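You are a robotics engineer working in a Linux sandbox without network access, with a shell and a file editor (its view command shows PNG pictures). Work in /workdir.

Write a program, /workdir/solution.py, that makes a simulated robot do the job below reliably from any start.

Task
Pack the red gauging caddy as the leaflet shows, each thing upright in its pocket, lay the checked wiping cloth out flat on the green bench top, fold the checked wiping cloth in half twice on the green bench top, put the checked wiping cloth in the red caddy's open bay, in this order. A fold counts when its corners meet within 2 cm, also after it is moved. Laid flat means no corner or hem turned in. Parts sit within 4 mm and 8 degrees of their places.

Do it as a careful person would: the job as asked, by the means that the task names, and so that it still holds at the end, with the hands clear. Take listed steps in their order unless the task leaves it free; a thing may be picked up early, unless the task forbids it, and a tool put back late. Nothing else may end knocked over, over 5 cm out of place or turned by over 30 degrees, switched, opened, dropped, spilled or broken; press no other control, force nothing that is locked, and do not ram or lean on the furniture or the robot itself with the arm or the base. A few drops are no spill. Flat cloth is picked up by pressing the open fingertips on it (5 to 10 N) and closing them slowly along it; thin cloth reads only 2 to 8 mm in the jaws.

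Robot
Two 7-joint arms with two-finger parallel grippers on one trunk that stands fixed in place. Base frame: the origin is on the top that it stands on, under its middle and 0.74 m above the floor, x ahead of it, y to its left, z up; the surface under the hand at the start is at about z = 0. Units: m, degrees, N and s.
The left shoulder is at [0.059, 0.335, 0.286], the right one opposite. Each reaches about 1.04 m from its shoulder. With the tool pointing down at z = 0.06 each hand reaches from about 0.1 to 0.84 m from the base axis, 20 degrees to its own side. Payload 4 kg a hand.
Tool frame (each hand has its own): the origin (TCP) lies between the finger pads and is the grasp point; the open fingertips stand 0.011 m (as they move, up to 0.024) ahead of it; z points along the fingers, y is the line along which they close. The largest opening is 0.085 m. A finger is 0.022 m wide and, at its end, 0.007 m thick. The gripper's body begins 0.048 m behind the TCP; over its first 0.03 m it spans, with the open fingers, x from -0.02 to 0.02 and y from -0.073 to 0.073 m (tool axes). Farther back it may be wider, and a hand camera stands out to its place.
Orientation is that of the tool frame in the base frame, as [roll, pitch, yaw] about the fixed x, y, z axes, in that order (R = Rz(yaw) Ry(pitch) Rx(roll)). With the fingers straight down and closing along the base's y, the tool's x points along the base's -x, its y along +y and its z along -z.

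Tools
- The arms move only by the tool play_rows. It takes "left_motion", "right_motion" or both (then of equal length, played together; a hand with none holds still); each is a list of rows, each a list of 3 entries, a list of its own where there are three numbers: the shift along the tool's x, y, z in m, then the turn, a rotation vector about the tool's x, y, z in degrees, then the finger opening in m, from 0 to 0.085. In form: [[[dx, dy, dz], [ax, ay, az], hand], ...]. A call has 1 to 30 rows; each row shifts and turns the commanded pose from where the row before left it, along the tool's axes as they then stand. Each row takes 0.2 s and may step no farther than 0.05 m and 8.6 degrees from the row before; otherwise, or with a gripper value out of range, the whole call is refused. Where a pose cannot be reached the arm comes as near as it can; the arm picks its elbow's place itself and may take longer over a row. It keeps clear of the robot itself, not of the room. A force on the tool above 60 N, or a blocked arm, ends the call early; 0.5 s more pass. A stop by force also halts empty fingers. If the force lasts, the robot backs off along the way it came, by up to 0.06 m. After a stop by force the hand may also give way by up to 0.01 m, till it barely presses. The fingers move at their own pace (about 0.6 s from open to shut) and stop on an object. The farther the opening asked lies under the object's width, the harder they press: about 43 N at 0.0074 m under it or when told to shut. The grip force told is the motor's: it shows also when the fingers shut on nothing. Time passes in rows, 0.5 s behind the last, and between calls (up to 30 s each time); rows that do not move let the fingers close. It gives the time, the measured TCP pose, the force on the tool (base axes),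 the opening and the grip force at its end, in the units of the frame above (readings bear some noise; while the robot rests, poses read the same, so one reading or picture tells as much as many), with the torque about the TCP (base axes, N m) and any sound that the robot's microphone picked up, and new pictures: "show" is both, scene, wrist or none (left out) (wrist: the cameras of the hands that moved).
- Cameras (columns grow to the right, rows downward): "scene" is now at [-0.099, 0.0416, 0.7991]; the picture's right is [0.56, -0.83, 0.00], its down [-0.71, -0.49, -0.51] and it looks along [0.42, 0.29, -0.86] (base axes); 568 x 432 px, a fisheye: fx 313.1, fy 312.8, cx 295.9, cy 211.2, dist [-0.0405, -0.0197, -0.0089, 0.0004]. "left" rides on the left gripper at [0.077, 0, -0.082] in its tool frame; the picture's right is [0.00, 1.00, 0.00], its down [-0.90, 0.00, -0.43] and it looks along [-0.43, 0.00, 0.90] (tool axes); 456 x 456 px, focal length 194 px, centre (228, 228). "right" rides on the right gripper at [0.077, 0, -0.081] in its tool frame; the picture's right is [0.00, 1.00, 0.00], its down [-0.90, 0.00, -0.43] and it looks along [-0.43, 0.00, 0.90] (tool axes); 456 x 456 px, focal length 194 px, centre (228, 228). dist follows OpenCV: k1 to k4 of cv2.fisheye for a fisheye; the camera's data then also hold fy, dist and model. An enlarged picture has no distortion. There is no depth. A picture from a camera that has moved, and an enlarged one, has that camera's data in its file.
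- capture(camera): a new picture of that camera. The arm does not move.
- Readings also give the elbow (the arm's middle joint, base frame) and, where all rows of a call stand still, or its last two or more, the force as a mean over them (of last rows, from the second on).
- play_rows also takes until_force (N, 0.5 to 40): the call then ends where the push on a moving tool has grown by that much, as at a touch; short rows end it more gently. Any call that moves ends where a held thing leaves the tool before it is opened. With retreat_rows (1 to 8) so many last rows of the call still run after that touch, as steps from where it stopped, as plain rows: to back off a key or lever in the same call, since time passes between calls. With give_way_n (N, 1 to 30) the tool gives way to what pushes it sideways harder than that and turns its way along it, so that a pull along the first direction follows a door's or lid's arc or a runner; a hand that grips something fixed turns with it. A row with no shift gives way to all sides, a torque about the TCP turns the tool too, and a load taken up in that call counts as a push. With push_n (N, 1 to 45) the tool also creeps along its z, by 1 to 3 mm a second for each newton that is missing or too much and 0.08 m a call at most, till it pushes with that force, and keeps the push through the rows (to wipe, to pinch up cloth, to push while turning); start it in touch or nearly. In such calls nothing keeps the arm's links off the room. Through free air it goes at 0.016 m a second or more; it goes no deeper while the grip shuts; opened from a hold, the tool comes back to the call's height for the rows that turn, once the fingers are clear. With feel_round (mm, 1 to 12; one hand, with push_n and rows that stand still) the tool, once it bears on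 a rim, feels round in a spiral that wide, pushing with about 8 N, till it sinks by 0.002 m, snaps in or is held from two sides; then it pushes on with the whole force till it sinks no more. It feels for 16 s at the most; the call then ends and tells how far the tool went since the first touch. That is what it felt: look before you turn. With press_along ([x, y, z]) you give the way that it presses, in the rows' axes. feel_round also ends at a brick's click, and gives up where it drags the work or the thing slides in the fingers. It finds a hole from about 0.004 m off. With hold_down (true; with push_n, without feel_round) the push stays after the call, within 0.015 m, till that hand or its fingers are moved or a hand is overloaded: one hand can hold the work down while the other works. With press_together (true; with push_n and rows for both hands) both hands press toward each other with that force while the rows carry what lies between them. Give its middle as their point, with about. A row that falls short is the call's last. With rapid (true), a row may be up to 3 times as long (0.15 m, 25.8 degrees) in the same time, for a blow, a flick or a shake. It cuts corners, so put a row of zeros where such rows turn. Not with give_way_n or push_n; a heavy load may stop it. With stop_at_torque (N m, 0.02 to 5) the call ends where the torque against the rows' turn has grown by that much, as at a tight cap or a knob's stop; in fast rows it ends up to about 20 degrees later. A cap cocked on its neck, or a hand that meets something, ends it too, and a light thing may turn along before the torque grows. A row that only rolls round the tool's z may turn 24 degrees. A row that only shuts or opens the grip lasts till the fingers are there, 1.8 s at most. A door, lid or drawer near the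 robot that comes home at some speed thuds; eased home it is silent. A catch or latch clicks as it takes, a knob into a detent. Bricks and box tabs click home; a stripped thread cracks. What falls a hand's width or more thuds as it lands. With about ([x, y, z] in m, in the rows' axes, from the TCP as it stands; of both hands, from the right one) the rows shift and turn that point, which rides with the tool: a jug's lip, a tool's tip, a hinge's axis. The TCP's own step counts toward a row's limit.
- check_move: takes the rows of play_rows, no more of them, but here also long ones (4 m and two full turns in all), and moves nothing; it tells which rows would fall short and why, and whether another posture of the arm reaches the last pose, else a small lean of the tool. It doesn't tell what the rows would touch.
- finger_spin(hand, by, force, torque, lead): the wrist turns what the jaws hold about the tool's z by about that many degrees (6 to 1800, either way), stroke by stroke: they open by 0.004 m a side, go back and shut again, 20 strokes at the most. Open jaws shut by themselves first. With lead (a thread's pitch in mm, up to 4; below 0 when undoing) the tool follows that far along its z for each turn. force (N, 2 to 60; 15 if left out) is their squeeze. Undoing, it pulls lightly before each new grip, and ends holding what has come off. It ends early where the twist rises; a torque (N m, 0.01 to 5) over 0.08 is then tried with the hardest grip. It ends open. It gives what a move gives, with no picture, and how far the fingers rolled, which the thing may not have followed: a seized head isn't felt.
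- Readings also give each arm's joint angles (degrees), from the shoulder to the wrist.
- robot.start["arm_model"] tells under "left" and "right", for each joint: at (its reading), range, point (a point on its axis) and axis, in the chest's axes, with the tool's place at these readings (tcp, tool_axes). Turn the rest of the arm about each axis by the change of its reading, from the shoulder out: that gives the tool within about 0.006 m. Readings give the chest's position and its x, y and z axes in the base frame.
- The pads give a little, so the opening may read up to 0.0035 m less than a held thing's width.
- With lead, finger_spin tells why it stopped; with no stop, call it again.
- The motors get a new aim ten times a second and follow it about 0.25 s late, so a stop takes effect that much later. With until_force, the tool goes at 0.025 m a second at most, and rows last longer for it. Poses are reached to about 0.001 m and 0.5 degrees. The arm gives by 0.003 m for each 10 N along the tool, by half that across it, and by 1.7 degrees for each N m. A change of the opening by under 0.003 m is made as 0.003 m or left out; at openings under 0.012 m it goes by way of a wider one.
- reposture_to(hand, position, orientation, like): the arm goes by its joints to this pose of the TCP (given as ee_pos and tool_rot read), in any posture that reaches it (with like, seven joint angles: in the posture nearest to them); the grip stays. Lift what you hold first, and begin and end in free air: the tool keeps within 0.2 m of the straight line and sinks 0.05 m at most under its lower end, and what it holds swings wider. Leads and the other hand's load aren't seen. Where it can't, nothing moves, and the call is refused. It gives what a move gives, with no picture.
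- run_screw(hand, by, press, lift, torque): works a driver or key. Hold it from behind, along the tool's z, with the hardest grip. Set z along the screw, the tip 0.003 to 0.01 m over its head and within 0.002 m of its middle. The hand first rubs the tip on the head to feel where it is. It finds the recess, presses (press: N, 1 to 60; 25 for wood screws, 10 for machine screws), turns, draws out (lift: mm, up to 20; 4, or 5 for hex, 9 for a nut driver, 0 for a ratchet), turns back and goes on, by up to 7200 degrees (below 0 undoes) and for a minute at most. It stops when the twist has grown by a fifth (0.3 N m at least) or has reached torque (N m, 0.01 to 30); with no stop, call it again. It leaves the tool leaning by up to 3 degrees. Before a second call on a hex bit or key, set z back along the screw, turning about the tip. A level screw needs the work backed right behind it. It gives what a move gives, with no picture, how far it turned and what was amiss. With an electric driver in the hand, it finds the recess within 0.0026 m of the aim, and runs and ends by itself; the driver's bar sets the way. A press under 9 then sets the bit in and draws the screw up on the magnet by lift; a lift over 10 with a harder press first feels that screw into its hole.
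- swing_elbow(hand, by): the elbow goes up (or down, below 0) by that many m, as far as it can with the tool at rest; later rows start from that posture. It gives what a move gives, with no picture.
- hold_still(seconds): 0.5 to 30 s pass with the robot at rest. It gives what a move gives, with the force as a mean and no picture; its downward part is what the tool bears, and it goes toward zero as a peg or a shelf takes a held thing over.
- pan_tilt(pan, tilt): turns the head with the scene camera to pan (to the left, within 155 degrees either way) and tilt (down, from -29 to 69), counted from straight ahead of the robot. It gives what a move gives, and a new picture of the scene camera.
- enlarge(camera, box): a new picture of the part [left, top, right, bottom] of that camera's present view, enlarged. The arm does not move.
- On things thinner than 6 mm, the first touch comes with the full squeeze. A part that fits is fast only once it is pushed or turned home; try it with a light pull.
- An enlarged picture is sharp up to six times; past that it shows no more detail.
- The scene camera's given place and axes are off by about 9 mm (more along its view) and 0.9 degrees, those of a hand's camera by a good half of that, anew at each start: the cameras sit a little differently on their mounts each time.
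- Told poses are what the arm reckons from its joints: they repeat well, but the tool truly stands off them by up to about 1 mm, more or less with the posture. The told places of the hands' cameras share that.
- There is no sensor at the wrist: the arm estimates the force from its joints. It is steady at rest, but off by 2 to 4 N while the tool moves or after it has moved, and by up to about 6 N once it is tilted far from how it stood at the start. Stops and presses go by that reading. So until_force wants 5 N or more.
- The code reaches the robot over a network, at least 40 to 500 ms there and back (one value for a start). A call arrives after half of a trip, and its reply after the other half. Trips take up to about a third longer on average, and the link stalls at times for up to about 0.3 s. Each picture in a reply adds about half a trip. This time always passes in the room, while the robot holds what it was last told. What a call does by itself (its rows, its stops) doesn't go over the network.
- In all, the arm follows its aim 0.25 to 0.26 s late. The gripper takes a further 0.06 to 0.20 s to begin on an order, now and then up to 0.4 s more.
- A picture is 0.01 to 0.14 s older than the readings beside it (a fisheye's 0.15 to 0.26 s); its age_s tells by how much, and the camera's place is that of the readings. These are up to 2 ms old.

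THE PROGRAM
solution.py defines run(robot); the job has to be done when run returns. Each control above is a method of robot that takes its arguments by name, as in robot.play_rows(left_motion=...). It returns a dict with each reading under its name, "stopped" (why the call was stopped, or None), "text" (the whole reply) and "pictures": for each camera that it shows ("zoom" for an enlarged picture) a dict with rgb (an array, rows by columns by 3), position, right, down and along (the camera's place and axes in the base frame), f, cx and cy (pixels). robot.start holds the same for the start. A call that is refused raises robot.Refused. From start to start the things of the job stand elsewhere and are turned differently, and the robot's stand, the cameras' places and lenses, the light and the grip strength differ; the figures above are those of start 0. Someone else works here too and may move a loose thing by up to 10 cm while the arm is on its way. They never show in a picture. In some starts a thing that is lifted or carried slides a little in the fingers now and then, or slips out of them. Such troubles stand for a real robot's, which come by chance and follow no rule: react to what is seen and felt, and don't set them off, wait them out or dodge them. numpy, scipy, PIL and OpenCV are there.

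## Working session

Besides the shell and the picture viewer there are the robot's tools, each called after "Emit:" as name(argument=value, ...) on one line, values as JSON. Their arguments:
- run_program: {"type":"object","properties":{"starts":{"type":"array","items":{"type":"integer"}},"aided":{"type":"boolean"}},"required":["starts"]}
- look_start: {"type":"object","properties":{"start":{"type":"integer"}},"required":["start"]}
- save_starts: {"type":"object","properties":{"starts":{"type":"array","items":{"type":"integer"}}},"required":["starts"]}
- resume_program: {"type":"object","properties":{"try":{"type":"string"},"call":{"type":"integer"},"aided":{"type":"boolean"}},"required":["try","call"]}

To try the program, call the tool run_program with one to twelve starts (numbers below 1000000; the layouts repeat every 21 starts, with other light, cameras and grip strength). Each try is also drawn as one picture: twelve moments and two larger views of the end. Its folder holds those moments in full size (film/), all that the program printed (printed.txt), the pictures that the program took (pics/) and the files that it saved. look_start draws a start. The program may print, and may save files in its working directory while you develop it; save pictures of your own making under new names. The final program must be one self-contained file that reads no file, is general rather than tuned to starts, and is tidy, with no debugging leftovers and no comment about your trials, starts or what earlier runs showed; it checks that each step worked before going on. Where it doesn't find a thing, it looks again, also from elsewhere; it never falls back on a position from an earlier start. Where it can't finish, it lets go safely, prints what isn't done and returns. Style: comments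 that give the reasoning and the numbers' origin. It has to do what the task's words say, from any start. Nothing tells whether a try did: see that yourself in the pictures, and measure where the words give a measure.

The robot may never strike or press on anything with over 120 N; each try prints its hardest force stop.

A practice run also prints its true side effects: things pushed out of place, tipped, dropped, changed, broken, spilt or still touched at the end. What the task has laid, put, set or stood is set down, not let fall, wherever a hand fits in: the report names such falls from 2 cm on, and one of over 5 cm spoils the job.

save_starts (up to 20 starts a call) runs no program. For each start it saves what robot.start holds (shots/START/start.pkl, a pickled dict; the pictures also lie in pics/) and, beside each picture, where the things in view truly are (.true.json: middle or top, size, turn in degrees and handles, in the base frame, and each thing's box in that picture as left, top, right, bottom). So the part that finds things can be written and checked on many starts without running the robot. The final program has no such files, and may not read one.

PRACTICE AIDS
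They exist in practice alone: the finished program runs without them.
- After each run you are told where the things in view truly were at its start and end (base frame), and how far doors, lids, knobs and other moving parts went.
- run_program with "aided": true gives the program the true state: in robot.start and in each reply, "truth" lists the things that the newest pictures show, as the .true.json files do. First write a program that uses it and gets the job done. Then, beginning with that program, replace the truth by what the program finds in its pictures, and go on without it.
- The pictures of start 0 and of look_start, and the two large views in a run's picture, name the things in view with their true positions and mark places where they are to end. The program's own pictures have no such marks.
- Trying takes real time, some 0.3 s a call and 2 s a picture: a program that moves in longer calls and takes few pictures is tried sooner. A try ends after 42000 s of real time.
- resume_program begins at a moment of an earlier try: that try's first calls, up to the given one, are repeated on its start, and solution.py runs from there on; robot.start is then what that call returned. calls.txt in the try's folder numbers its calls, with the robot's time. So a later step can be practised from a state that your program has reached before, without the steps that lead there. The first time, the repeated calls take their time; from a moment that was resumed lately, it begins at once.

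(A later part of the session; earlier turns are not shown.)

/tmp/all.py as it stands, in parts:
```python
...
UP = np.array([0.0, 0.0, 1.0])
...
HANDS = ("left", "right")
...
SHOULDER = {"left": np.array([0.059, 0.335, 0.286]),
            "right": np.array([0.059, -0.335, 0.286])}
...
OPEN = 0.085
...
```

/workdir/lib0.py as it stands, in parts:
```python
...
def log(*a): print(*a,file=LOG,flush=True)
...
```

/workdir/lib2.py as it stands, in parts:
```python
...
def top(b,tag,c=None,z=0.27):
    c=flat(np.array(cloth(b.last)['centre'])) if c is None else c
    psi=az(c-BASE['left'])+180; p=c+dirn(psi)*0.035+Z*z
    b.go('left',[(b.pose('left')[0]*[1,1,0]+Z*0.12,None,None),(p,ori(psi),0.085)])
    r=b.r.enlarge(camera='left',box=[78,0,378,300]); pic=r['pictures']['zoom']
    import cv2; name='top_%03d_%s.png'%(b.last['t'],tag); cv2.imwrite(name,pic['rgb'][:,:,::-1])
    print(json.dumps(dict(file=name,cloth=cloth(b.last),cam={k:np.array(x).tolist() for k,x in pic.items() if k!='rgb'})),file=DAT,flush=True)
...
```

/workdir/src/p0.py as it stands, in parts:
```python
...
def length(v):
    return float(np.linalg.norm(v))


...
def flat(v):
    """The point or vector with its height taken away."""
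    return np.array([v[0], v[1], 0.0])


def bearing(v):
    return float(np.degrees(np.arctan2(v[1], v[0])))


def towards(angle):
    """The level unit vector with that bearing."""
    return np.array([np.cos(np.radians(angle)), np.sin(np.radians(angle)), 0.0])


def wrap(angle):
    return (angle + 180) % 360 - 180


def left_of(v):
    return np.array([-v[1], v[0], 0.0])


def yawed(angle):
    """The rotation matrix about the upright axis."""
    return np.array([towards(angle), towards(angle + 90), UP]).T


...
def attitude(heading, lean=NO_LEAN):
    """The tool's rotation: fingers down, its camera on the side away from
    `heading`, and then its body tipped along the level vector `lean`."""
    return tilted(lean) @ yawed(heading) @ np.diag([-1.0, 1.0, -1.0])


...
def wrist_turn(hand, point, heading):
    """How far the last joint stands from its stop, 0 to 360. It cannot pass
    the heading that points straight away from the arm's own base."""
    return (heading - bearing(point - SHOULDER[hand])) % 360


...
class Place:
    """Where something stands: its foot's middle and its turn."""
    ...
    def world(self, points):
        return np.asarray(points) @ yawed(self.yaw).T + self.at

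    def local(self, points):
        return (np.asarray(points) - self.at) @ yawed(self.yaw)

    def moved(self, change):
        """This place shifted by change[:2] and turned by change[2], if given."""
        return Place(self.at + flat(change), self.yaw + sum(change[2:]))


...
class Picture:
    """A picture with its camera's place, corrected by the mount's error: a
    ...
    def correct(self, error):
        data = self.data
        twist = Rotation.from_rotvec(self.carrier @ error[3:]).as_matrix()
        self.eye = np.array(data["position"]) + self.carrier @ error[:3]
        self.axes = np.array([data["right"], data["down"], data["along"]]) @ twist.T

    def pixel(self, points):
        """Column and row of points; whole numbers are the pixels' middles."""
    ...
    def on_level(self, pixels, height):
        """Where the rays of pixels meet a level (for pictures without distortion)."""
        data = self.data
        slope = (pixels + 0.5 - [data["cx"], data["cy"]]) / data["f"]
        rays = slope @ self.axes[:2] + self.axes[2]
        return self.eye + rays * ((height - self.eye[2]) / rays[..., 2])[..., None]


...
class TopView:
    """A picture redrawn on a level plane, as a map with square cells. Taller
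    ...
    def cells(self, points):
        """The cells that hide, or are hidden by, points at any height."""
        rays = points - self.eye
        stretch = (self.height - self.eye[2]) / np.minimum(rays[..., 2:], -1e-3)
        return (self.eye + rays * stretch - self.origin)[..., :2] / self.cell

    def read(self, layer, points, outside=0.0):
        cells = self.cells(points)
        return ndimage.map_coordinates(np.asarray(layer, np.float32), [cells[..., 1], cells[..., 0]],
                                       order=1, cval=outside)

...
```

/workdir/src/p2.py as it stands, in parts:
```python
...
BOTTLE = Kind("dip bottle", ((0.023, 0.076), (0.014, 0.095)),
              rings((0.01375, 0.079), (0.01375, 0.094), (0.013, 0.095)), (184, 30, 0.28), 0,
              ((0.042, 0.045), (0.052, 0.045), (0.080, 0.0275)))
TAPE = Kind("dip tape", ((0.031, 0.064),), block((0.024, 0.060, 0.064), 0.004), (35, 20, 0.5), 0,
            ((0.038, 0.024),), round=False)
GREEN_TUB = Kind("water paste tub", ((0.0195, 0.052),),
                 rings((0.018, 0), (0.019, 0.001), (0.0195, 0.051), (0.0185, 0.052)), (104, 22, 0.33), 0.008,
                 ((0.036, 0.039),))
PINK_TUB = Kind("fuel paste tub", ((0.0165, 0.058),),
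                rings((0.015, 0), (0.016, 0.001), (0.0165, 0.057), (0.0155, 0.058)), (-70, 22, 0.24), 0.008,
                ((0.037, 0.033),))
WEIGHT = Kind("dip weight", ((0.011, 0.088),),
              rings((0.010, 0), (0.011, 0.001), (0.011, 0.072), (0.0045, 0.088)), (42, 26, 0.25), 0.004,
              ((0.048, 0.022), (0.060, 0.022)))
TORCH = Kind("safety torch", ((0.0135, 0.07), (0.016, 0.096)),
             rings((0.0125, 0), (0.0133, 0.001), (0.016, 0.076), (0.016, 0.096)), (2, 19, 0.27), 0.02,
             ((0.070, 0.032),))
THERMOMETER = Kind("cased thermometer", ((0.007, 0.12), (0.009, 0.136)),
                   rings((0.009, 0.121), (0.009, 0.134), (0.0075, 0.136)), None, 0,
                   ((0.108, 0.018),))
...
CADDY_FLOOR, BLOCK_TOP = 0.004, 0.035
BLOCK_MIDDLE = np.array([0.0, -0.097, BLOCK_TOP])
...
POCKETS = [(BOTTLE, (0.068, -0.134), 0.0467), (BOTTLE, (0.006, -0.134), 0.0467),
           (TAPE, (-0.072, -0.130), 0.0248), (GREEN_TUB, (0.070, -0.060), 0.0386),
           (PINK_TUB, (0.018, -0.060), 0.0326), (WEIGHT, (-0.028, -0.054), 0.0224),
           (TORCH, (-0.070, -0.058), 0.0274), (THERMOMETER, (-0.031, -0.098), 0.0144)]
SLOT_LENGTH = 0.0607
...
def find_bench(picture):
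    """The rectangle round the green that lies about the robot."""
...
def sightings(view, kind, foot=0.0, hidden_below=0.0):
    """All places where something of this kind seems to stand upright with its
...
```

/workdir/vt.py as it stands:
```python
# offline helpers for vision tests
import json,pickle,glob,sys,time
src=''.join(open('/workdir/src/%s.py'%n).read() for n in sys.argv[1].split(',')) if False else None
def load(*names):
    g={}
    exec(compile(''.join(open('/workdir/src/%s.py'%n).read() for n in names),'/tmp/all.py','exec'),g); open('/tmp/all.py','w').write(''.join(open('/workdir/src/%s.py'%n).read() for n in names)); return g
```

```bash
cd /workdir/src; cat >> p2.py <<'E'


# ---------------------------------------------------------------- the pockets as a gauge

def caddy_edges(filled, with_rim):
    """Points on the edges of the pockets from `filled` on, and on the block's
    border; their normals toward the lighter or redder side; which are border."""
    rows = []

    def rectangle(middle, size, border, sides):
        for side in sides:
            normal = towards(side)
            reach, half = abs(normal[:2]) @ size / 2, abs(normal[1::-1]) @ size / 2 - 0.004
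            for shift in np.arange(-half, half, 0.004):
                rows.append((flat(middle) + normal * reach + left_of(normal) * shift, normal, border))

    for kind, middle, width in POCKETS[filled:]:
        if kind.round:
            for angle in np.linspace(0, 360, int(width * 1200), endpoint=False):
                rows.append((flat(middle) + towards(angle) * width / 2, towards(angle), False))
        else:
            rectangle(middle, (width, SLOT_LENGTH), False, (0, 90, 180, 270))
    if with_rim:
        rectangle(BLOCK_MIDDLE, (0.194, 0.142), True, (0, 90, 180, 270))
    points, normals, border = map(np.array, zip(*rows))
    return points + UP * BLOCK_TOP, normals, border


def edge_layers(rgb):
    """What rises across a pocket's edge (lightness) and the border (redness)."""
    logs = np.log(rgb + 5)
    return logs.mean(-1), (logs[..., 0] - logs[..., 1]) / 2


def search_edges(picture, caddy, edges, span):
    """The place within `span` and 6 degrees where most edges rise as they should."""
    points, normals, border = edges
    view = TopView(picture, caddy.world(BLOCK_MIDDLE), 0.14 + span, 0.001, BLOCK_TOP)
    slopes = []
    for layer in edge_layers(view.rgb):
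        slope = np.array([ndimage.gaussian_filter(layer, 1.5, order) for order in ((0, 1), (1, 0))])
        slopes.append(slope / np.hypot(np.hypot(*slope), 0.03) * view.seen)
    reach, best = int(span / view.cell), (caddy, -np.inf)
    for turn in np.arange(-6, 6.1, 1.5):
        place = caddy.moved([0, 0, turn])
        corners = np.round(view.cells(place.world(points))).astype(int) - reach
        total = sum(np.tensordot(normal[:2], slopes[int(b)][:, y:y + 2 * reach + 1, x:x + 2 * reach + 1], 1)
                    for (x, y), normal, b in zip(corners, normals @ yawed(place.yaw).T, border))
        y, x = np.unravel_index(total.argmax(), total.shape)
        if total.max() > best[1]:
            best = (place.moved(np.array([x - reach, y - reach]) * view.cell), total.max())
    return best[0]


def snap_edges(picture, caddy, edges, reach):
    """The pixels where the edges truly lie, and which of them were found."""
    points, normals, border = edges
    steps = np.arange(-reach - 0.001, reach + 0.001, 0.0002)
    pixels = picture.pixel(caddy.world(points[:, None] + normals[:, None] * steps[:, None]))
    light, red = (ndimage.map_coordinates(layer, [pixels[..., 1], pixels[..., 0]], order=1, cval=np.nan)
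                  for layer in edge_layers(picture.rgb))
    rise = ndimage.gaussian_filter1d(np.where(border[:, None], red, light), 2, order=1)[:, 5:-5]
    peak = np.nan_to_num(rise).argmax(1)
    found = (np.nan_to_num(rise).max(1) > 0.01) & (peak > 0) & (peak < rise.shape[1] - 1)
    # From the bay's side the block's flank shows, as dark as its top.
    found &= ~(border & (normals[:, 1] > 0.5) & (caddy.local(picture.eye)[1] > points[:, 1]))
    return pixels[np.arange(len(peak)), peak + 5][found], found


def edge_errors(picture, caddy, edges, snapped):
    """How far each found edge lies beside the model's, in units of its scatter."""
    pixels, found = snapped
    off = caddy.local(picture.on_level(pixels, BLOCK_TOP)) - edges[0][found]
    return (off * edges[1][found]).sum(1) / (0.0018 * (picture.eye[2] - BLOCK_TOP))


def softened(errors):
    """Errors whose squares grow only slowly for a wrong edge."""
    return np.sign(errors) * np.sqrt(np.log1p(errors ** 2))


def locate_caddy(picture, guess, filled, span):
    """The caddy's place in one picture, and the share of its edges that agree."""
    edges = caddy_edges(filled, True)
    caddy = search_edges(picture, guess, edges, span)
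    for reach in (0.003, 0.0015):
        snapped = snap_edges(picture, caddy, edges, reach)
        if snapped[1].sum() < 20:
            return guess, 0.0
        fit = least_squares(lambda x: softened(edge_errors(picture, caddy.moved(x), edges, snapped)),
                            np.zeros(3), x_scale=[1, 1, 500])
        caddy = caddy.moved(fit.x)
    return caddy, (abs(fit.fun) < 1.3).sum() / len(edges[0])


def calibrate(pictures, places, mount_scatter, known=None):
    """A camera's mount error and the caddy's place, from pictures of the empty
    pockets and the place that each gave alone. Seen with the hand turned
    different ways, the mount's error turns along while the caddy stays."""
    edges = caddy_edges(0, False)
    caddy = known or Place(np.mean([place.at for place in places], 0), places[0].yaw)
    snaps = [snap_edges(picture, place, edges, 0.002) for picture, place in zip(pictures, places)]
    # The unknowns, in units of their scatter. Each picture has a small error of
    # its own, since the tool stands up to 1 mm off its told pose.
    scatter = np.concatenate([[1e-5, 1e-5, 1e-3] if known else [0.05, 0.05, 10], mount_scatter]
                             + [[0.0006] * 3 + [0.0015] * 3] * len(pictures))

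    def errors(scaled):
        unknown = scaled * scatter
        parts = [scaled]
        for picture, snapped, own in zip(pictures, snaps, unknown[9:].reshape(-1, 6)):
            picture.correct(unknown[3:9] + own)
            parts.append(soften(edge_errors(picture, caddy.moved(unknown[:3]), edges, snapped)) / 2)
        return np.concatenate(parts)

    scaled = np.zeros(len(scatter))
    for soften in (np.asarray, softened):
        scaled = least_squares(errors, scaled, max_nfev=15).x
    unknown = scaled * scatter
    return unknown[3:9], caddy.moved(unknown[:3])
E
cat > p1.py <<'E'


# ---------------------------------------------------------------- moving and looking

class Rig:
    """The robot, driven by poses in the base frame. A way is a list of stations:
    the TCP's place, the tool's rotation and the opening (None: as before)."""

    def __init__(self, robot):
        self.robot = robot
        self.last = robot.start
        self.asked = {hand: OPEN for hand in HANDS}
        self.mount = {camera: np.zeros(6) for camera in HANDS + ("scene",)}

    def pose(self, hand):
        rot = Rotation.from_euler("xyz", self.last[hand + "_tool_rot"], degrees=True)
        return np.array(self.last[hand + "_ee_pos"]), rot.as_matrix()

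    def width(self, hand):
        return self.last[hand + "_grip_width"]

    def rows(self, ways, step, turn):
        """Rows for one or both hands along their ways, in step with each other.
        The tool turns the way round that keeps the last joint off its stop."""
        rows = {hand: [] for hand in ways}
        now = {hand: (*self.pose(hand), self.asked[hand]) for hand in ways}
        for stations in zip(*ways.values()):
            legs, count = {}, 1
            for hand, (goal, rot, opening) in zip(ways, stations):
                point, before, was = now[hand]
                now[hand] = (goal, before if rot is None else rot, was if opening is None else opening)
                (heading, lean), (new_heading, new_lean) = map(heading_and_lean, (before, now[hand][1]))
                swing = (wrist_turn(hand, goal, new_heading) - wrist_turn(hand, point, heading)
                         + wrap(bearing(goal - SHOULDER[hand]) - bearing(point - SHOULDER[hand])))
                legs[hand] = (goal - point, before, heading, swing, lean, new_lean - lean)
                angle = 1.03 * np.hypot(swing, length(new_lean - lean))
                count = max(count, int(np.ceil(max(length(goal - point) / step, angle / turn))))
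            for hand, (shift, rot, heading, swing, lean, tip) in legs.items():
                for share in np.arange(1, count + 1) / count:
                    after = attitude(heading + swing * share, lean + tip * share)
                    rows[hand].append([(rot.T @ shift / count).tolist(),
                                       Rotation.from_matrix(rot.T @ after).as_rotvec(degrees=True).tolist(),
                                       float(now[hand][2])])
                    rot = after
        return rows

    def play(self, rows, **options):
        """Play rows, 30 to a call. Gives the reason for an early stop, or None."""
        for first in range(0, len(next(iter(rows.values()))), 30):
            part = {hand + "_motion": rows[hand][first:first + 30] for hand in rows}
            self.last = self.robot.play_rows(**part, **options)
            for hand in rows:
                self.asked[hand] = part[hand + "_motion"][-1][2]
            if self.last["stopped"]:
                return self.last["stopped"]
        return None

    def move(self, hand, way, step=0.045, turn=8.3, **options):
        """A row may step 0.05 and turn 8.6 degrees; the defaults stay just under."""
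        return self.play(self.rows({hand: way}, step, turn), **options)

    def jaws(self, hand, openings, **options):
        """Stand still and go through these openings, one to a row."""
        return self.play({hand: [[[0, 0, 0], [0, 0, 0], float(w)] for w in openings]}, **options)

    def rise(self, hand, height, opening=None):
        """Go straight up to that height, unless the TCP is higher already."""
        point = self.pose(hand)[0]
        return self.move(hand, [(flat(point) + UP * max(height, point[2]), None, opening)])

    def can_follow(self, hand, way):
        rows = self.rows({hand: way}, 1.0, 60)[hand]
        try:
            reply = self.robot.check_move(**{hand + "_motion": rows})
        except self.robot.Refused:
            return False
        return not reply.get(hand + " hand would fall short")

    def picture(self, camera, data):
        axes = np.array([data["right"], data["down"], data["along"]]).T
        return Picture(data, axes if camera == "scene" else self.pose(camera)[1], self.mount[camera])

    def look(self, camera):
        return self.picture(camera, self.robot.capture(camera=camera)["pictures"][camera])

    def look_closely(self, camera, wide, points):
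        """An enlarged picture of the part of `wide` that shows these points."""
        pixels = wide.pixel(points)
        size = np.array(wide.rgb.shape[1::-1])
        half = int(np.clip(np.ptp(pixels, axis=0).max() / 2 + 6, 40, size.min() // 2))
        x, y = np.clip((pixels.min(0) + pixels.max(0)) / 2, half, size - half).astype(int).tolist()
        reply = self.robot.enlarge(camera=camera, box=[x - half, y - half, x + half, y + half])
        return self.picture(camera, reply["pictures"]["zoom"])
E
cd ..; cat > t4.py <<'E'
from vt import *
globals().update(load('p0','p1','p2')); np.set_printoptions(precision=1,suppress=True,linewidth=200)
M=pickle.load(open('/tmp/M.pkl','rb')); C=Place(np.array([.269,.375,0]),45.)
for n in(2,12,14):
    D={d['file']:d for d in map(json.loads,open('runs/022_start%d/data.jsonl'%n))}; T0=json.load(open('shots/%d/pics/000_scene.true.json'%n))['things']
    def P(f,m=np.zeros(6)):
        d=D[f]; c=d['cam']; return Picture(dict(c,rgb=cv2.imread('runs/022_start%d/'%n+f)[:,:,::-1]),np.array(d['pose'][1]) if d['pose'] else np.array([c['right'],c['down'],c['along']]).T,m)
    for h in('left','right'):
        t=time.time(); ps=[P('k_cal_%s%d.png'%(h,i)) for i in range(4)]; L=[locate_caddy(p,C.moved([.025,-.02,3]),0,.05) for p in ps]
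        m,c=calibrate(ps,[l[0] for l in L],[.004,.004,.007,.008,.008,.008]); print(n,h,[round(l[1],2) for l in L],m[:3]*1000,np.degrees(m[3:]),(c.at-C.at)*1000,round(c.yaw,2),'|',M[n,h][:3]*1000,np.degrees(M[n,h][3:]),round(time.time()-t,1))
        for f in('k_wide_%s0.png'%h,'k_cal_%s1.png'%h):
          for k in(0,7):
            l,q=locate_caddy(P(f,m),c.moved([.005,0,1]),k,.015); print('    ',f,k,(l.at-c.at)*1000,round(l.yaw-c.yaw,2),round(q,2))
    p=P('k_scene0.png'); l,q=locate_caddy(p,C,0,.05); ms,_=calibrate([p],[l],[.006,.006,.012,.012,.012,.012],c); print('scene',q,(l.at-C.at)*1000,ms[:3]*1000,np.degrees(ms[3:]))
    v=TopView(P('k_scene1.png',ms),np.array([.2,.07,0]),.33,.001)
    print([str(min(((sightings(v,k)[0][0].at-x['centre'])[:2]*1000 for x in T0 if x['name']==k.name),key=length)) for k in(BOTTLE,TAPE,GREEN_TUB,PINK_TUB,WEIGHT,TORCH,THERMOMETER)],find_bench(P('k_scene.png',ms)).edge)
E
python t4.py
```

```text
2 left [np.float64(0.29), np.float64(0.31), np.float64(0.39), np.float64(0.29)] [-0.7 -0.7  0.9] [ 0.3 -0.2  0.3] [-3.2  1.8  0. ] 44.97 | [  7.1   1.2 -14.3] [0.5 0.1 0.4] 0.8
     k_wide_left0.png 0 [1.1 2.6 0. ] -0.42 0.22
     k_wide_left0.png 7 [5. 0. 0.] 1.0 0.0
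     k_cal_left1.png 0 [-1.7 -0.2  0. ] -0.34 0.31
     k_cal_left1.png 7 [-2.  -0.3  0. ] -0.21 0.45
2 right [np.float64(0.81), np.float64(0.59), np.float64(0.54), np.float64(0.69)] [-3.2 -0.9 -4.1] [-0.7 -0.2 -0.1] [-0.  -2.2  0. ] 45.49 | [-3.5 -1.7 -4.6] [-0.9 -0.1 -0.2] 0.8
     k_wide_right0.png 0 [0.2 0.7 0. ] -0.24 0.82
     k_wide_right0.png 7 [-0.5  0.4  0. ] -0.08 0.68
     k_cal_right1.png 0 [0.1 0.2 0. ] -0.06 0.9
     k_cal_right1.png 7 [-0.7  0.1  0. ] -0.07 0.55
scene 0.8538135593220338 [-3.2  4.1  0. ] [  4.2   3.  -11.6] [-0.1  0.1  0.7]
['[ 2.8 -0.3]', '[ 3.4 -1.8]', '[ 3.2 -1.5]', '[ 5.  -1.8]', '[ 4.6 -1. ]', '[ 5.6 -1.1]', '[ 5.4 -1.4]'] 0.28497183681362553
12 left [np.float64(0.32), np.float64(0.29), np.float64(0.38), np.float64(0.29)] [-6.7  1.1  0.2] [ 0.1 -0.2 -0.3] [-0.8  2.7  0. ] 45.46 | [ -0.5  -0.6 -13.1] [-0.2 -0.5 -0.2] 0.8
     k_wide_left0.png 0 [-4.6 -5.7  0. ] 1.16 0.18
     k_wide_left0.png 7 [-8.  -3.9  0. ] 0.17 0.45
     k_cal_left1.png 0 [-3.6 -1.6  0. ] 0.22 0.36
     k_cal_left1.png 7 [-4.1 -1.6  0. ] 0.37 0.47
12 right [np.float64(0.84), np.float64(0.77), np.float64(0.75), np.float64(0.9)] [ 6.2 -1.1  1.5] [-0.2  0.1 -0.2] [-1.   0.1  0. ] 45.27 | [ 5.7 -1.7  0.1] [-0.2  0.1 -0.4] 0.7
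     k_wide_right0.png 0 [-0.3  0.7  0. ] -0.22 0.7
     k_wide_right0.png 7 [-0.9  0.4  0. ] -0.17 0.68
     k_cal_right1.png 0 [-0.1  0.2  0. ] -0.01 0.89
     k_cal_right1.png 7 [-1.2 -0.   0. ] 0.03 0.53
scene 0.4470338983050847 [23.3 -8.8  0. ] [-3.9  2.2 11. ] [-0.6 -0.9 -0.5]
['[ 3.1 -1. ]', '[2.2 0.7]', '[ 2.5 -2.2]', '[-0.1 -0.1]', '[1.  0.3]', '[1.8 1.8]', '[ 2.2 -0.7]'] 0.29283167489661355
14 left [np.float64(0.58), np.float64(0.62), np.float64(0.71), np.float64(0.71)] [-3.4 -1.8  3.6] [0.  0.1 0.2] [ 0.3 -0.5  0. ] 44.98 | [-3.5 -3.4 -1.5] [ 0.1 -0.1 -0.7] 0.8
     k_wide_left0.png 0 [-1.  -0.6  0. ] 0.12 0.4
     k_wide_left0.png 7 [-2.  1.  0.] -0.18 0.68
     k_cal_left1.png 0 [-0.2  0.3  0. ] -0.1 0.85
     k_cal_left1.png 7 [-1.1  0.   0. ] 0.04 0.55
14 right [np.float64(0.36), np.float64(0.31), np.float64(0.39), np.float64(0.45)] [ 2.1 -2.2 -9.6] [0.2 0.3 0. ] [-0.2 -0.4  0. ] 45.2 | [ 2.2 -2.6 -9.8] [ 0.2  0.3 -0.1] 0.8
     k_wide_right0.png 0 [0.6 0.9 0. ] -0.14 0.82
     k_wide_right0.png 7 [0.1 1.1 0. ] -0.24 0.67
     k_cal_right1.png 0 [0.1 0.  0. ] -0.0 0.9
     k_cal_right1.png 7 [-0.4  0.6  0. ] 0.09 0.74
scene 0.836864406779661 [-11.7  -2.5   0. ] [-1.2 -2.9  5.2] [0.5 0.2 0.1]
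['[ 1.1 -1. ]', '[4.2 0.3]', '[1.9 0.4]', '[ 2.6 -0.5]', '[2.  0.4]', '[2.3 0.6]', '[ 3.3 -0.3]'] 0.28919317203443196
```

```bash
cd /workdir; python - <<'E'
s=open('src/p2.py').read()
s=s.replace('''"""The place within `span` and 6 degrees where most edges rise as they should."""''','''"""The place within `span` and 6 degrees where most edges rise as they should,
    and the share that do."""''')
s=s.replace("""view.cell), total.max())
    return best[0]""","""view.cell), total.max())
    return best[0], best[1] / len(points)""")
s=s.replace("    caddy = search_edges(picture, guess, edges, span)\n","    caddy, _ = search_edges(picture, guess, edges, span)\n")
a=s.index("def calibrate")
s=s[:a]+'''def calibrate(pictures, guess, mount_scatter, caddy_known=False):
    """A camera's mount error, the caddy's place and the share of edges that agree,
    from pictures of the empty pockets. Seen with the hand turned different ways,
    the mount's error turns along while the caddy stays."""
    edges, rimmed = caddy_edges(0, False), caddy_edges(0, True)

    def search(picture, depth):
        picture.correct(np.concatenate([picture.carrier.T @ picture.data["along"] * depth, np.zeros(3)]))
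        return search_edges(picture, guess, rimmed, 0.05)

    # An error along the view changes the scale, which a plain search cannot bridge.
    depth = max(np.arange(-0.018, 0.019, 0.006), key=lambda d: search(pictures[0], d)[1])
    places = [search(picture, depth)[0] for picture in pictures]
    # The unknowns count in units of their scatter. Each picture has a small error
    # of its own, since the tool stands up to 1 mm off its told pose.
    scatter = np.concatenate([[1e-5, 1e-5, 1e-3] if caddy_known else [0.05, 0.05, 10], mount_scatter]
                             + [[0.0006] * 3 + [0.0015] * 3] * len(pictures))

    def errors(scaled, snaps, soften):
        unknown = scaled * scatter
        parts = [scaled]
        for picture, snapped, own in zip(pictures, snaps, unknown[9:].reshape(-1, 6)):
            picture.correct(unknown[3:9] + own)
            parts.append(soften(edge_errors(picture, guess.moved(unknown[:3]), edges, snapped)) / 2)
        return np.concatenate(parts)

    scaled = np.zeros(len(scatter))
    for reach, soften in ((0.003, np.asarray), (0.003, softened), (0.0015, softened)):
        snaps = [snap_edges(picture, place, edges, reach) for picture, place in zip(pictures, places)]
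        scaled = least_squares(errors, scaled, args=(snaps, soften), max_nfev=15).x
        agreeing = (abs(errors(scaled, snaps, np.asarray)[len(scaled):]) < 1).sum()
        places = [guess.moved((scaled * scatter)[:3])] * len(pictures)
    return (scaled * scatter)[3:9], places[0], agreeing / len(edges[0]) / len(pictures)
'''
open('src/p2.py','w').write(s)
s=open('t4.py').read()
s=s.replace("; L=[locate_caddy(p,C.moved([.025,-.02,3]),0,.05) for p in ps]","").replace("m,c=calibrate(ps,[l[0] for l in L],","m,c,q=calibrate(ps,C.moved([.025,-.02,3]),").replace("[round(l[1],2) for l in L]","round(q,2)")
s=s.replace("l,q=locate_caddy(p,C,0,.05); ms,_=calibrate([p],[l],[.006,.006,.012,.012,.012,.012],c); print('scene',q,(l.at-C.at)*1000,","ms,_,q=calibrate([p],c,[.006,.006,.012,.012,.012,.012],True); print('scene',q,")
open('t4.py','w').write(s)
E
python t4.py | grep -v " 7 "
```

```text
2 left 1.0 [  6.8  -1.1 -14.6] [0.2 0.2 0. ] [-0.6 -1.4  0. ] 45.03 | [  7.1   1.2 -14.3] [0.5 0.1 0.4] 1.6
     k_wide_left0.png 0 [-0.5 -1.4  0. ] 0.43 0.48
     k_cal_left1.png 0 [0.1 0.  0. ] -0.08 0.86
2 right 0.99 [-3.1 -1.  -4.1] [-0.7 -0.2 -0.1] [ 0.  -2.2  0. ] 45.48 | [-3.5 -1.7 -4.6] [-0.9 -0.1 -0.2] 1.5
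     k_wide_right0.png 0 [0.2 0.6 0. ] -0.24 0.82
     k_cal_right1.png 0 [0.  0.2 0. ] -0.06 0.9
scene 1.0 [  4.3   2.8 -11.5] [-0.1  0.1  0.7]
['[ 2.8 -0.3]', '[ 3.4 -1.7]', '[ 3.3 -1.4]', '[ 5.1 -1.8]', '[ 4.7 -1.1]', '[ 5.6 -1. ]', '[ 5.4 -1.4]'] 0.2849612121518225
12 left 0.96 [-0.2  0.9 -9. ] [-0.2 -0.4  0.6] [0.5 0.  0. ] 44.91 | [ -0.5  -0.6 -13.1] [-0.2 -0.5 -0.2] 1.6
     k_wide_left0.png 0 [1.  2.9 0. ] -1.35 0.28
     k_cal_left1.png 0 [0.  0.3 0. ] -0.11 0.86
12 right 1.0 [ 6.2 -1.2  1.5] [-0.2  0.1 -0.2] [-1.   0.1  0. ] 45.29 | [ 5.7 -1.7  0.1] [-0.2  0.1 -0.4] 1.5
     k_wide_right0.png 0 [-0.3  0.7  0. ] -0.23 0.7
     k_cal_right1.png 0 [-0.1  0.2  0. ] -0.02 0.89
scene 0.9387096774193548 [-3.6  1.8 13.9] [-0.6 -0.9 -0.5]
['[2.7 0.3]', '[2.3 1.3]', '[ 2.8 -0.9]', '[ 0.7 -0.2]', '[1.8 0.5]', '[1.7 1.6]', '[2.8 0.2]'] 0.2911769158779609
14 left 1.0 [-3.4 -1.8  3.8] [0.  0.  0.2] [ 0.2 -0.5  0. ] 44.97 | [-3.5 -3.4 -1.5] [ 0.1 -0.1 -0.7] 1.6
     k_wide_left0.png 0 [-1.3 -0.5  0. ] 0.17 0.39
     k_cal_left1.png 0 [-0.2  0.3  0. ] -0.1 0.87
14 right 0.99 [  3.   -2.3 -10. ] [0.2 0.2 0.1] [ 0.1 -0.3  0. ] 45.16 | [ 2.2 -2.6 -9.8] [ 0.2  0.3 -0.1] 1.6
     k_wide_right0.png 0 [0.4 0.6 0. ] -0.08 0.87
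     k_cal_right1.png 0 [-0.1 -0.   0. ] -0.01 0.9
scene 1.0 [-1.5 -3.   5.3] [0.5 0.2 0.1]
['[ 1.3 -0.9]', '[4.4 0.5]', '[2.  0.6]', '[ 2.7 -0.2]', '[2.1 0.4]', '[2.4 0.7]', '[ 3.4 -0.1]'] 0.28766153068547917
```

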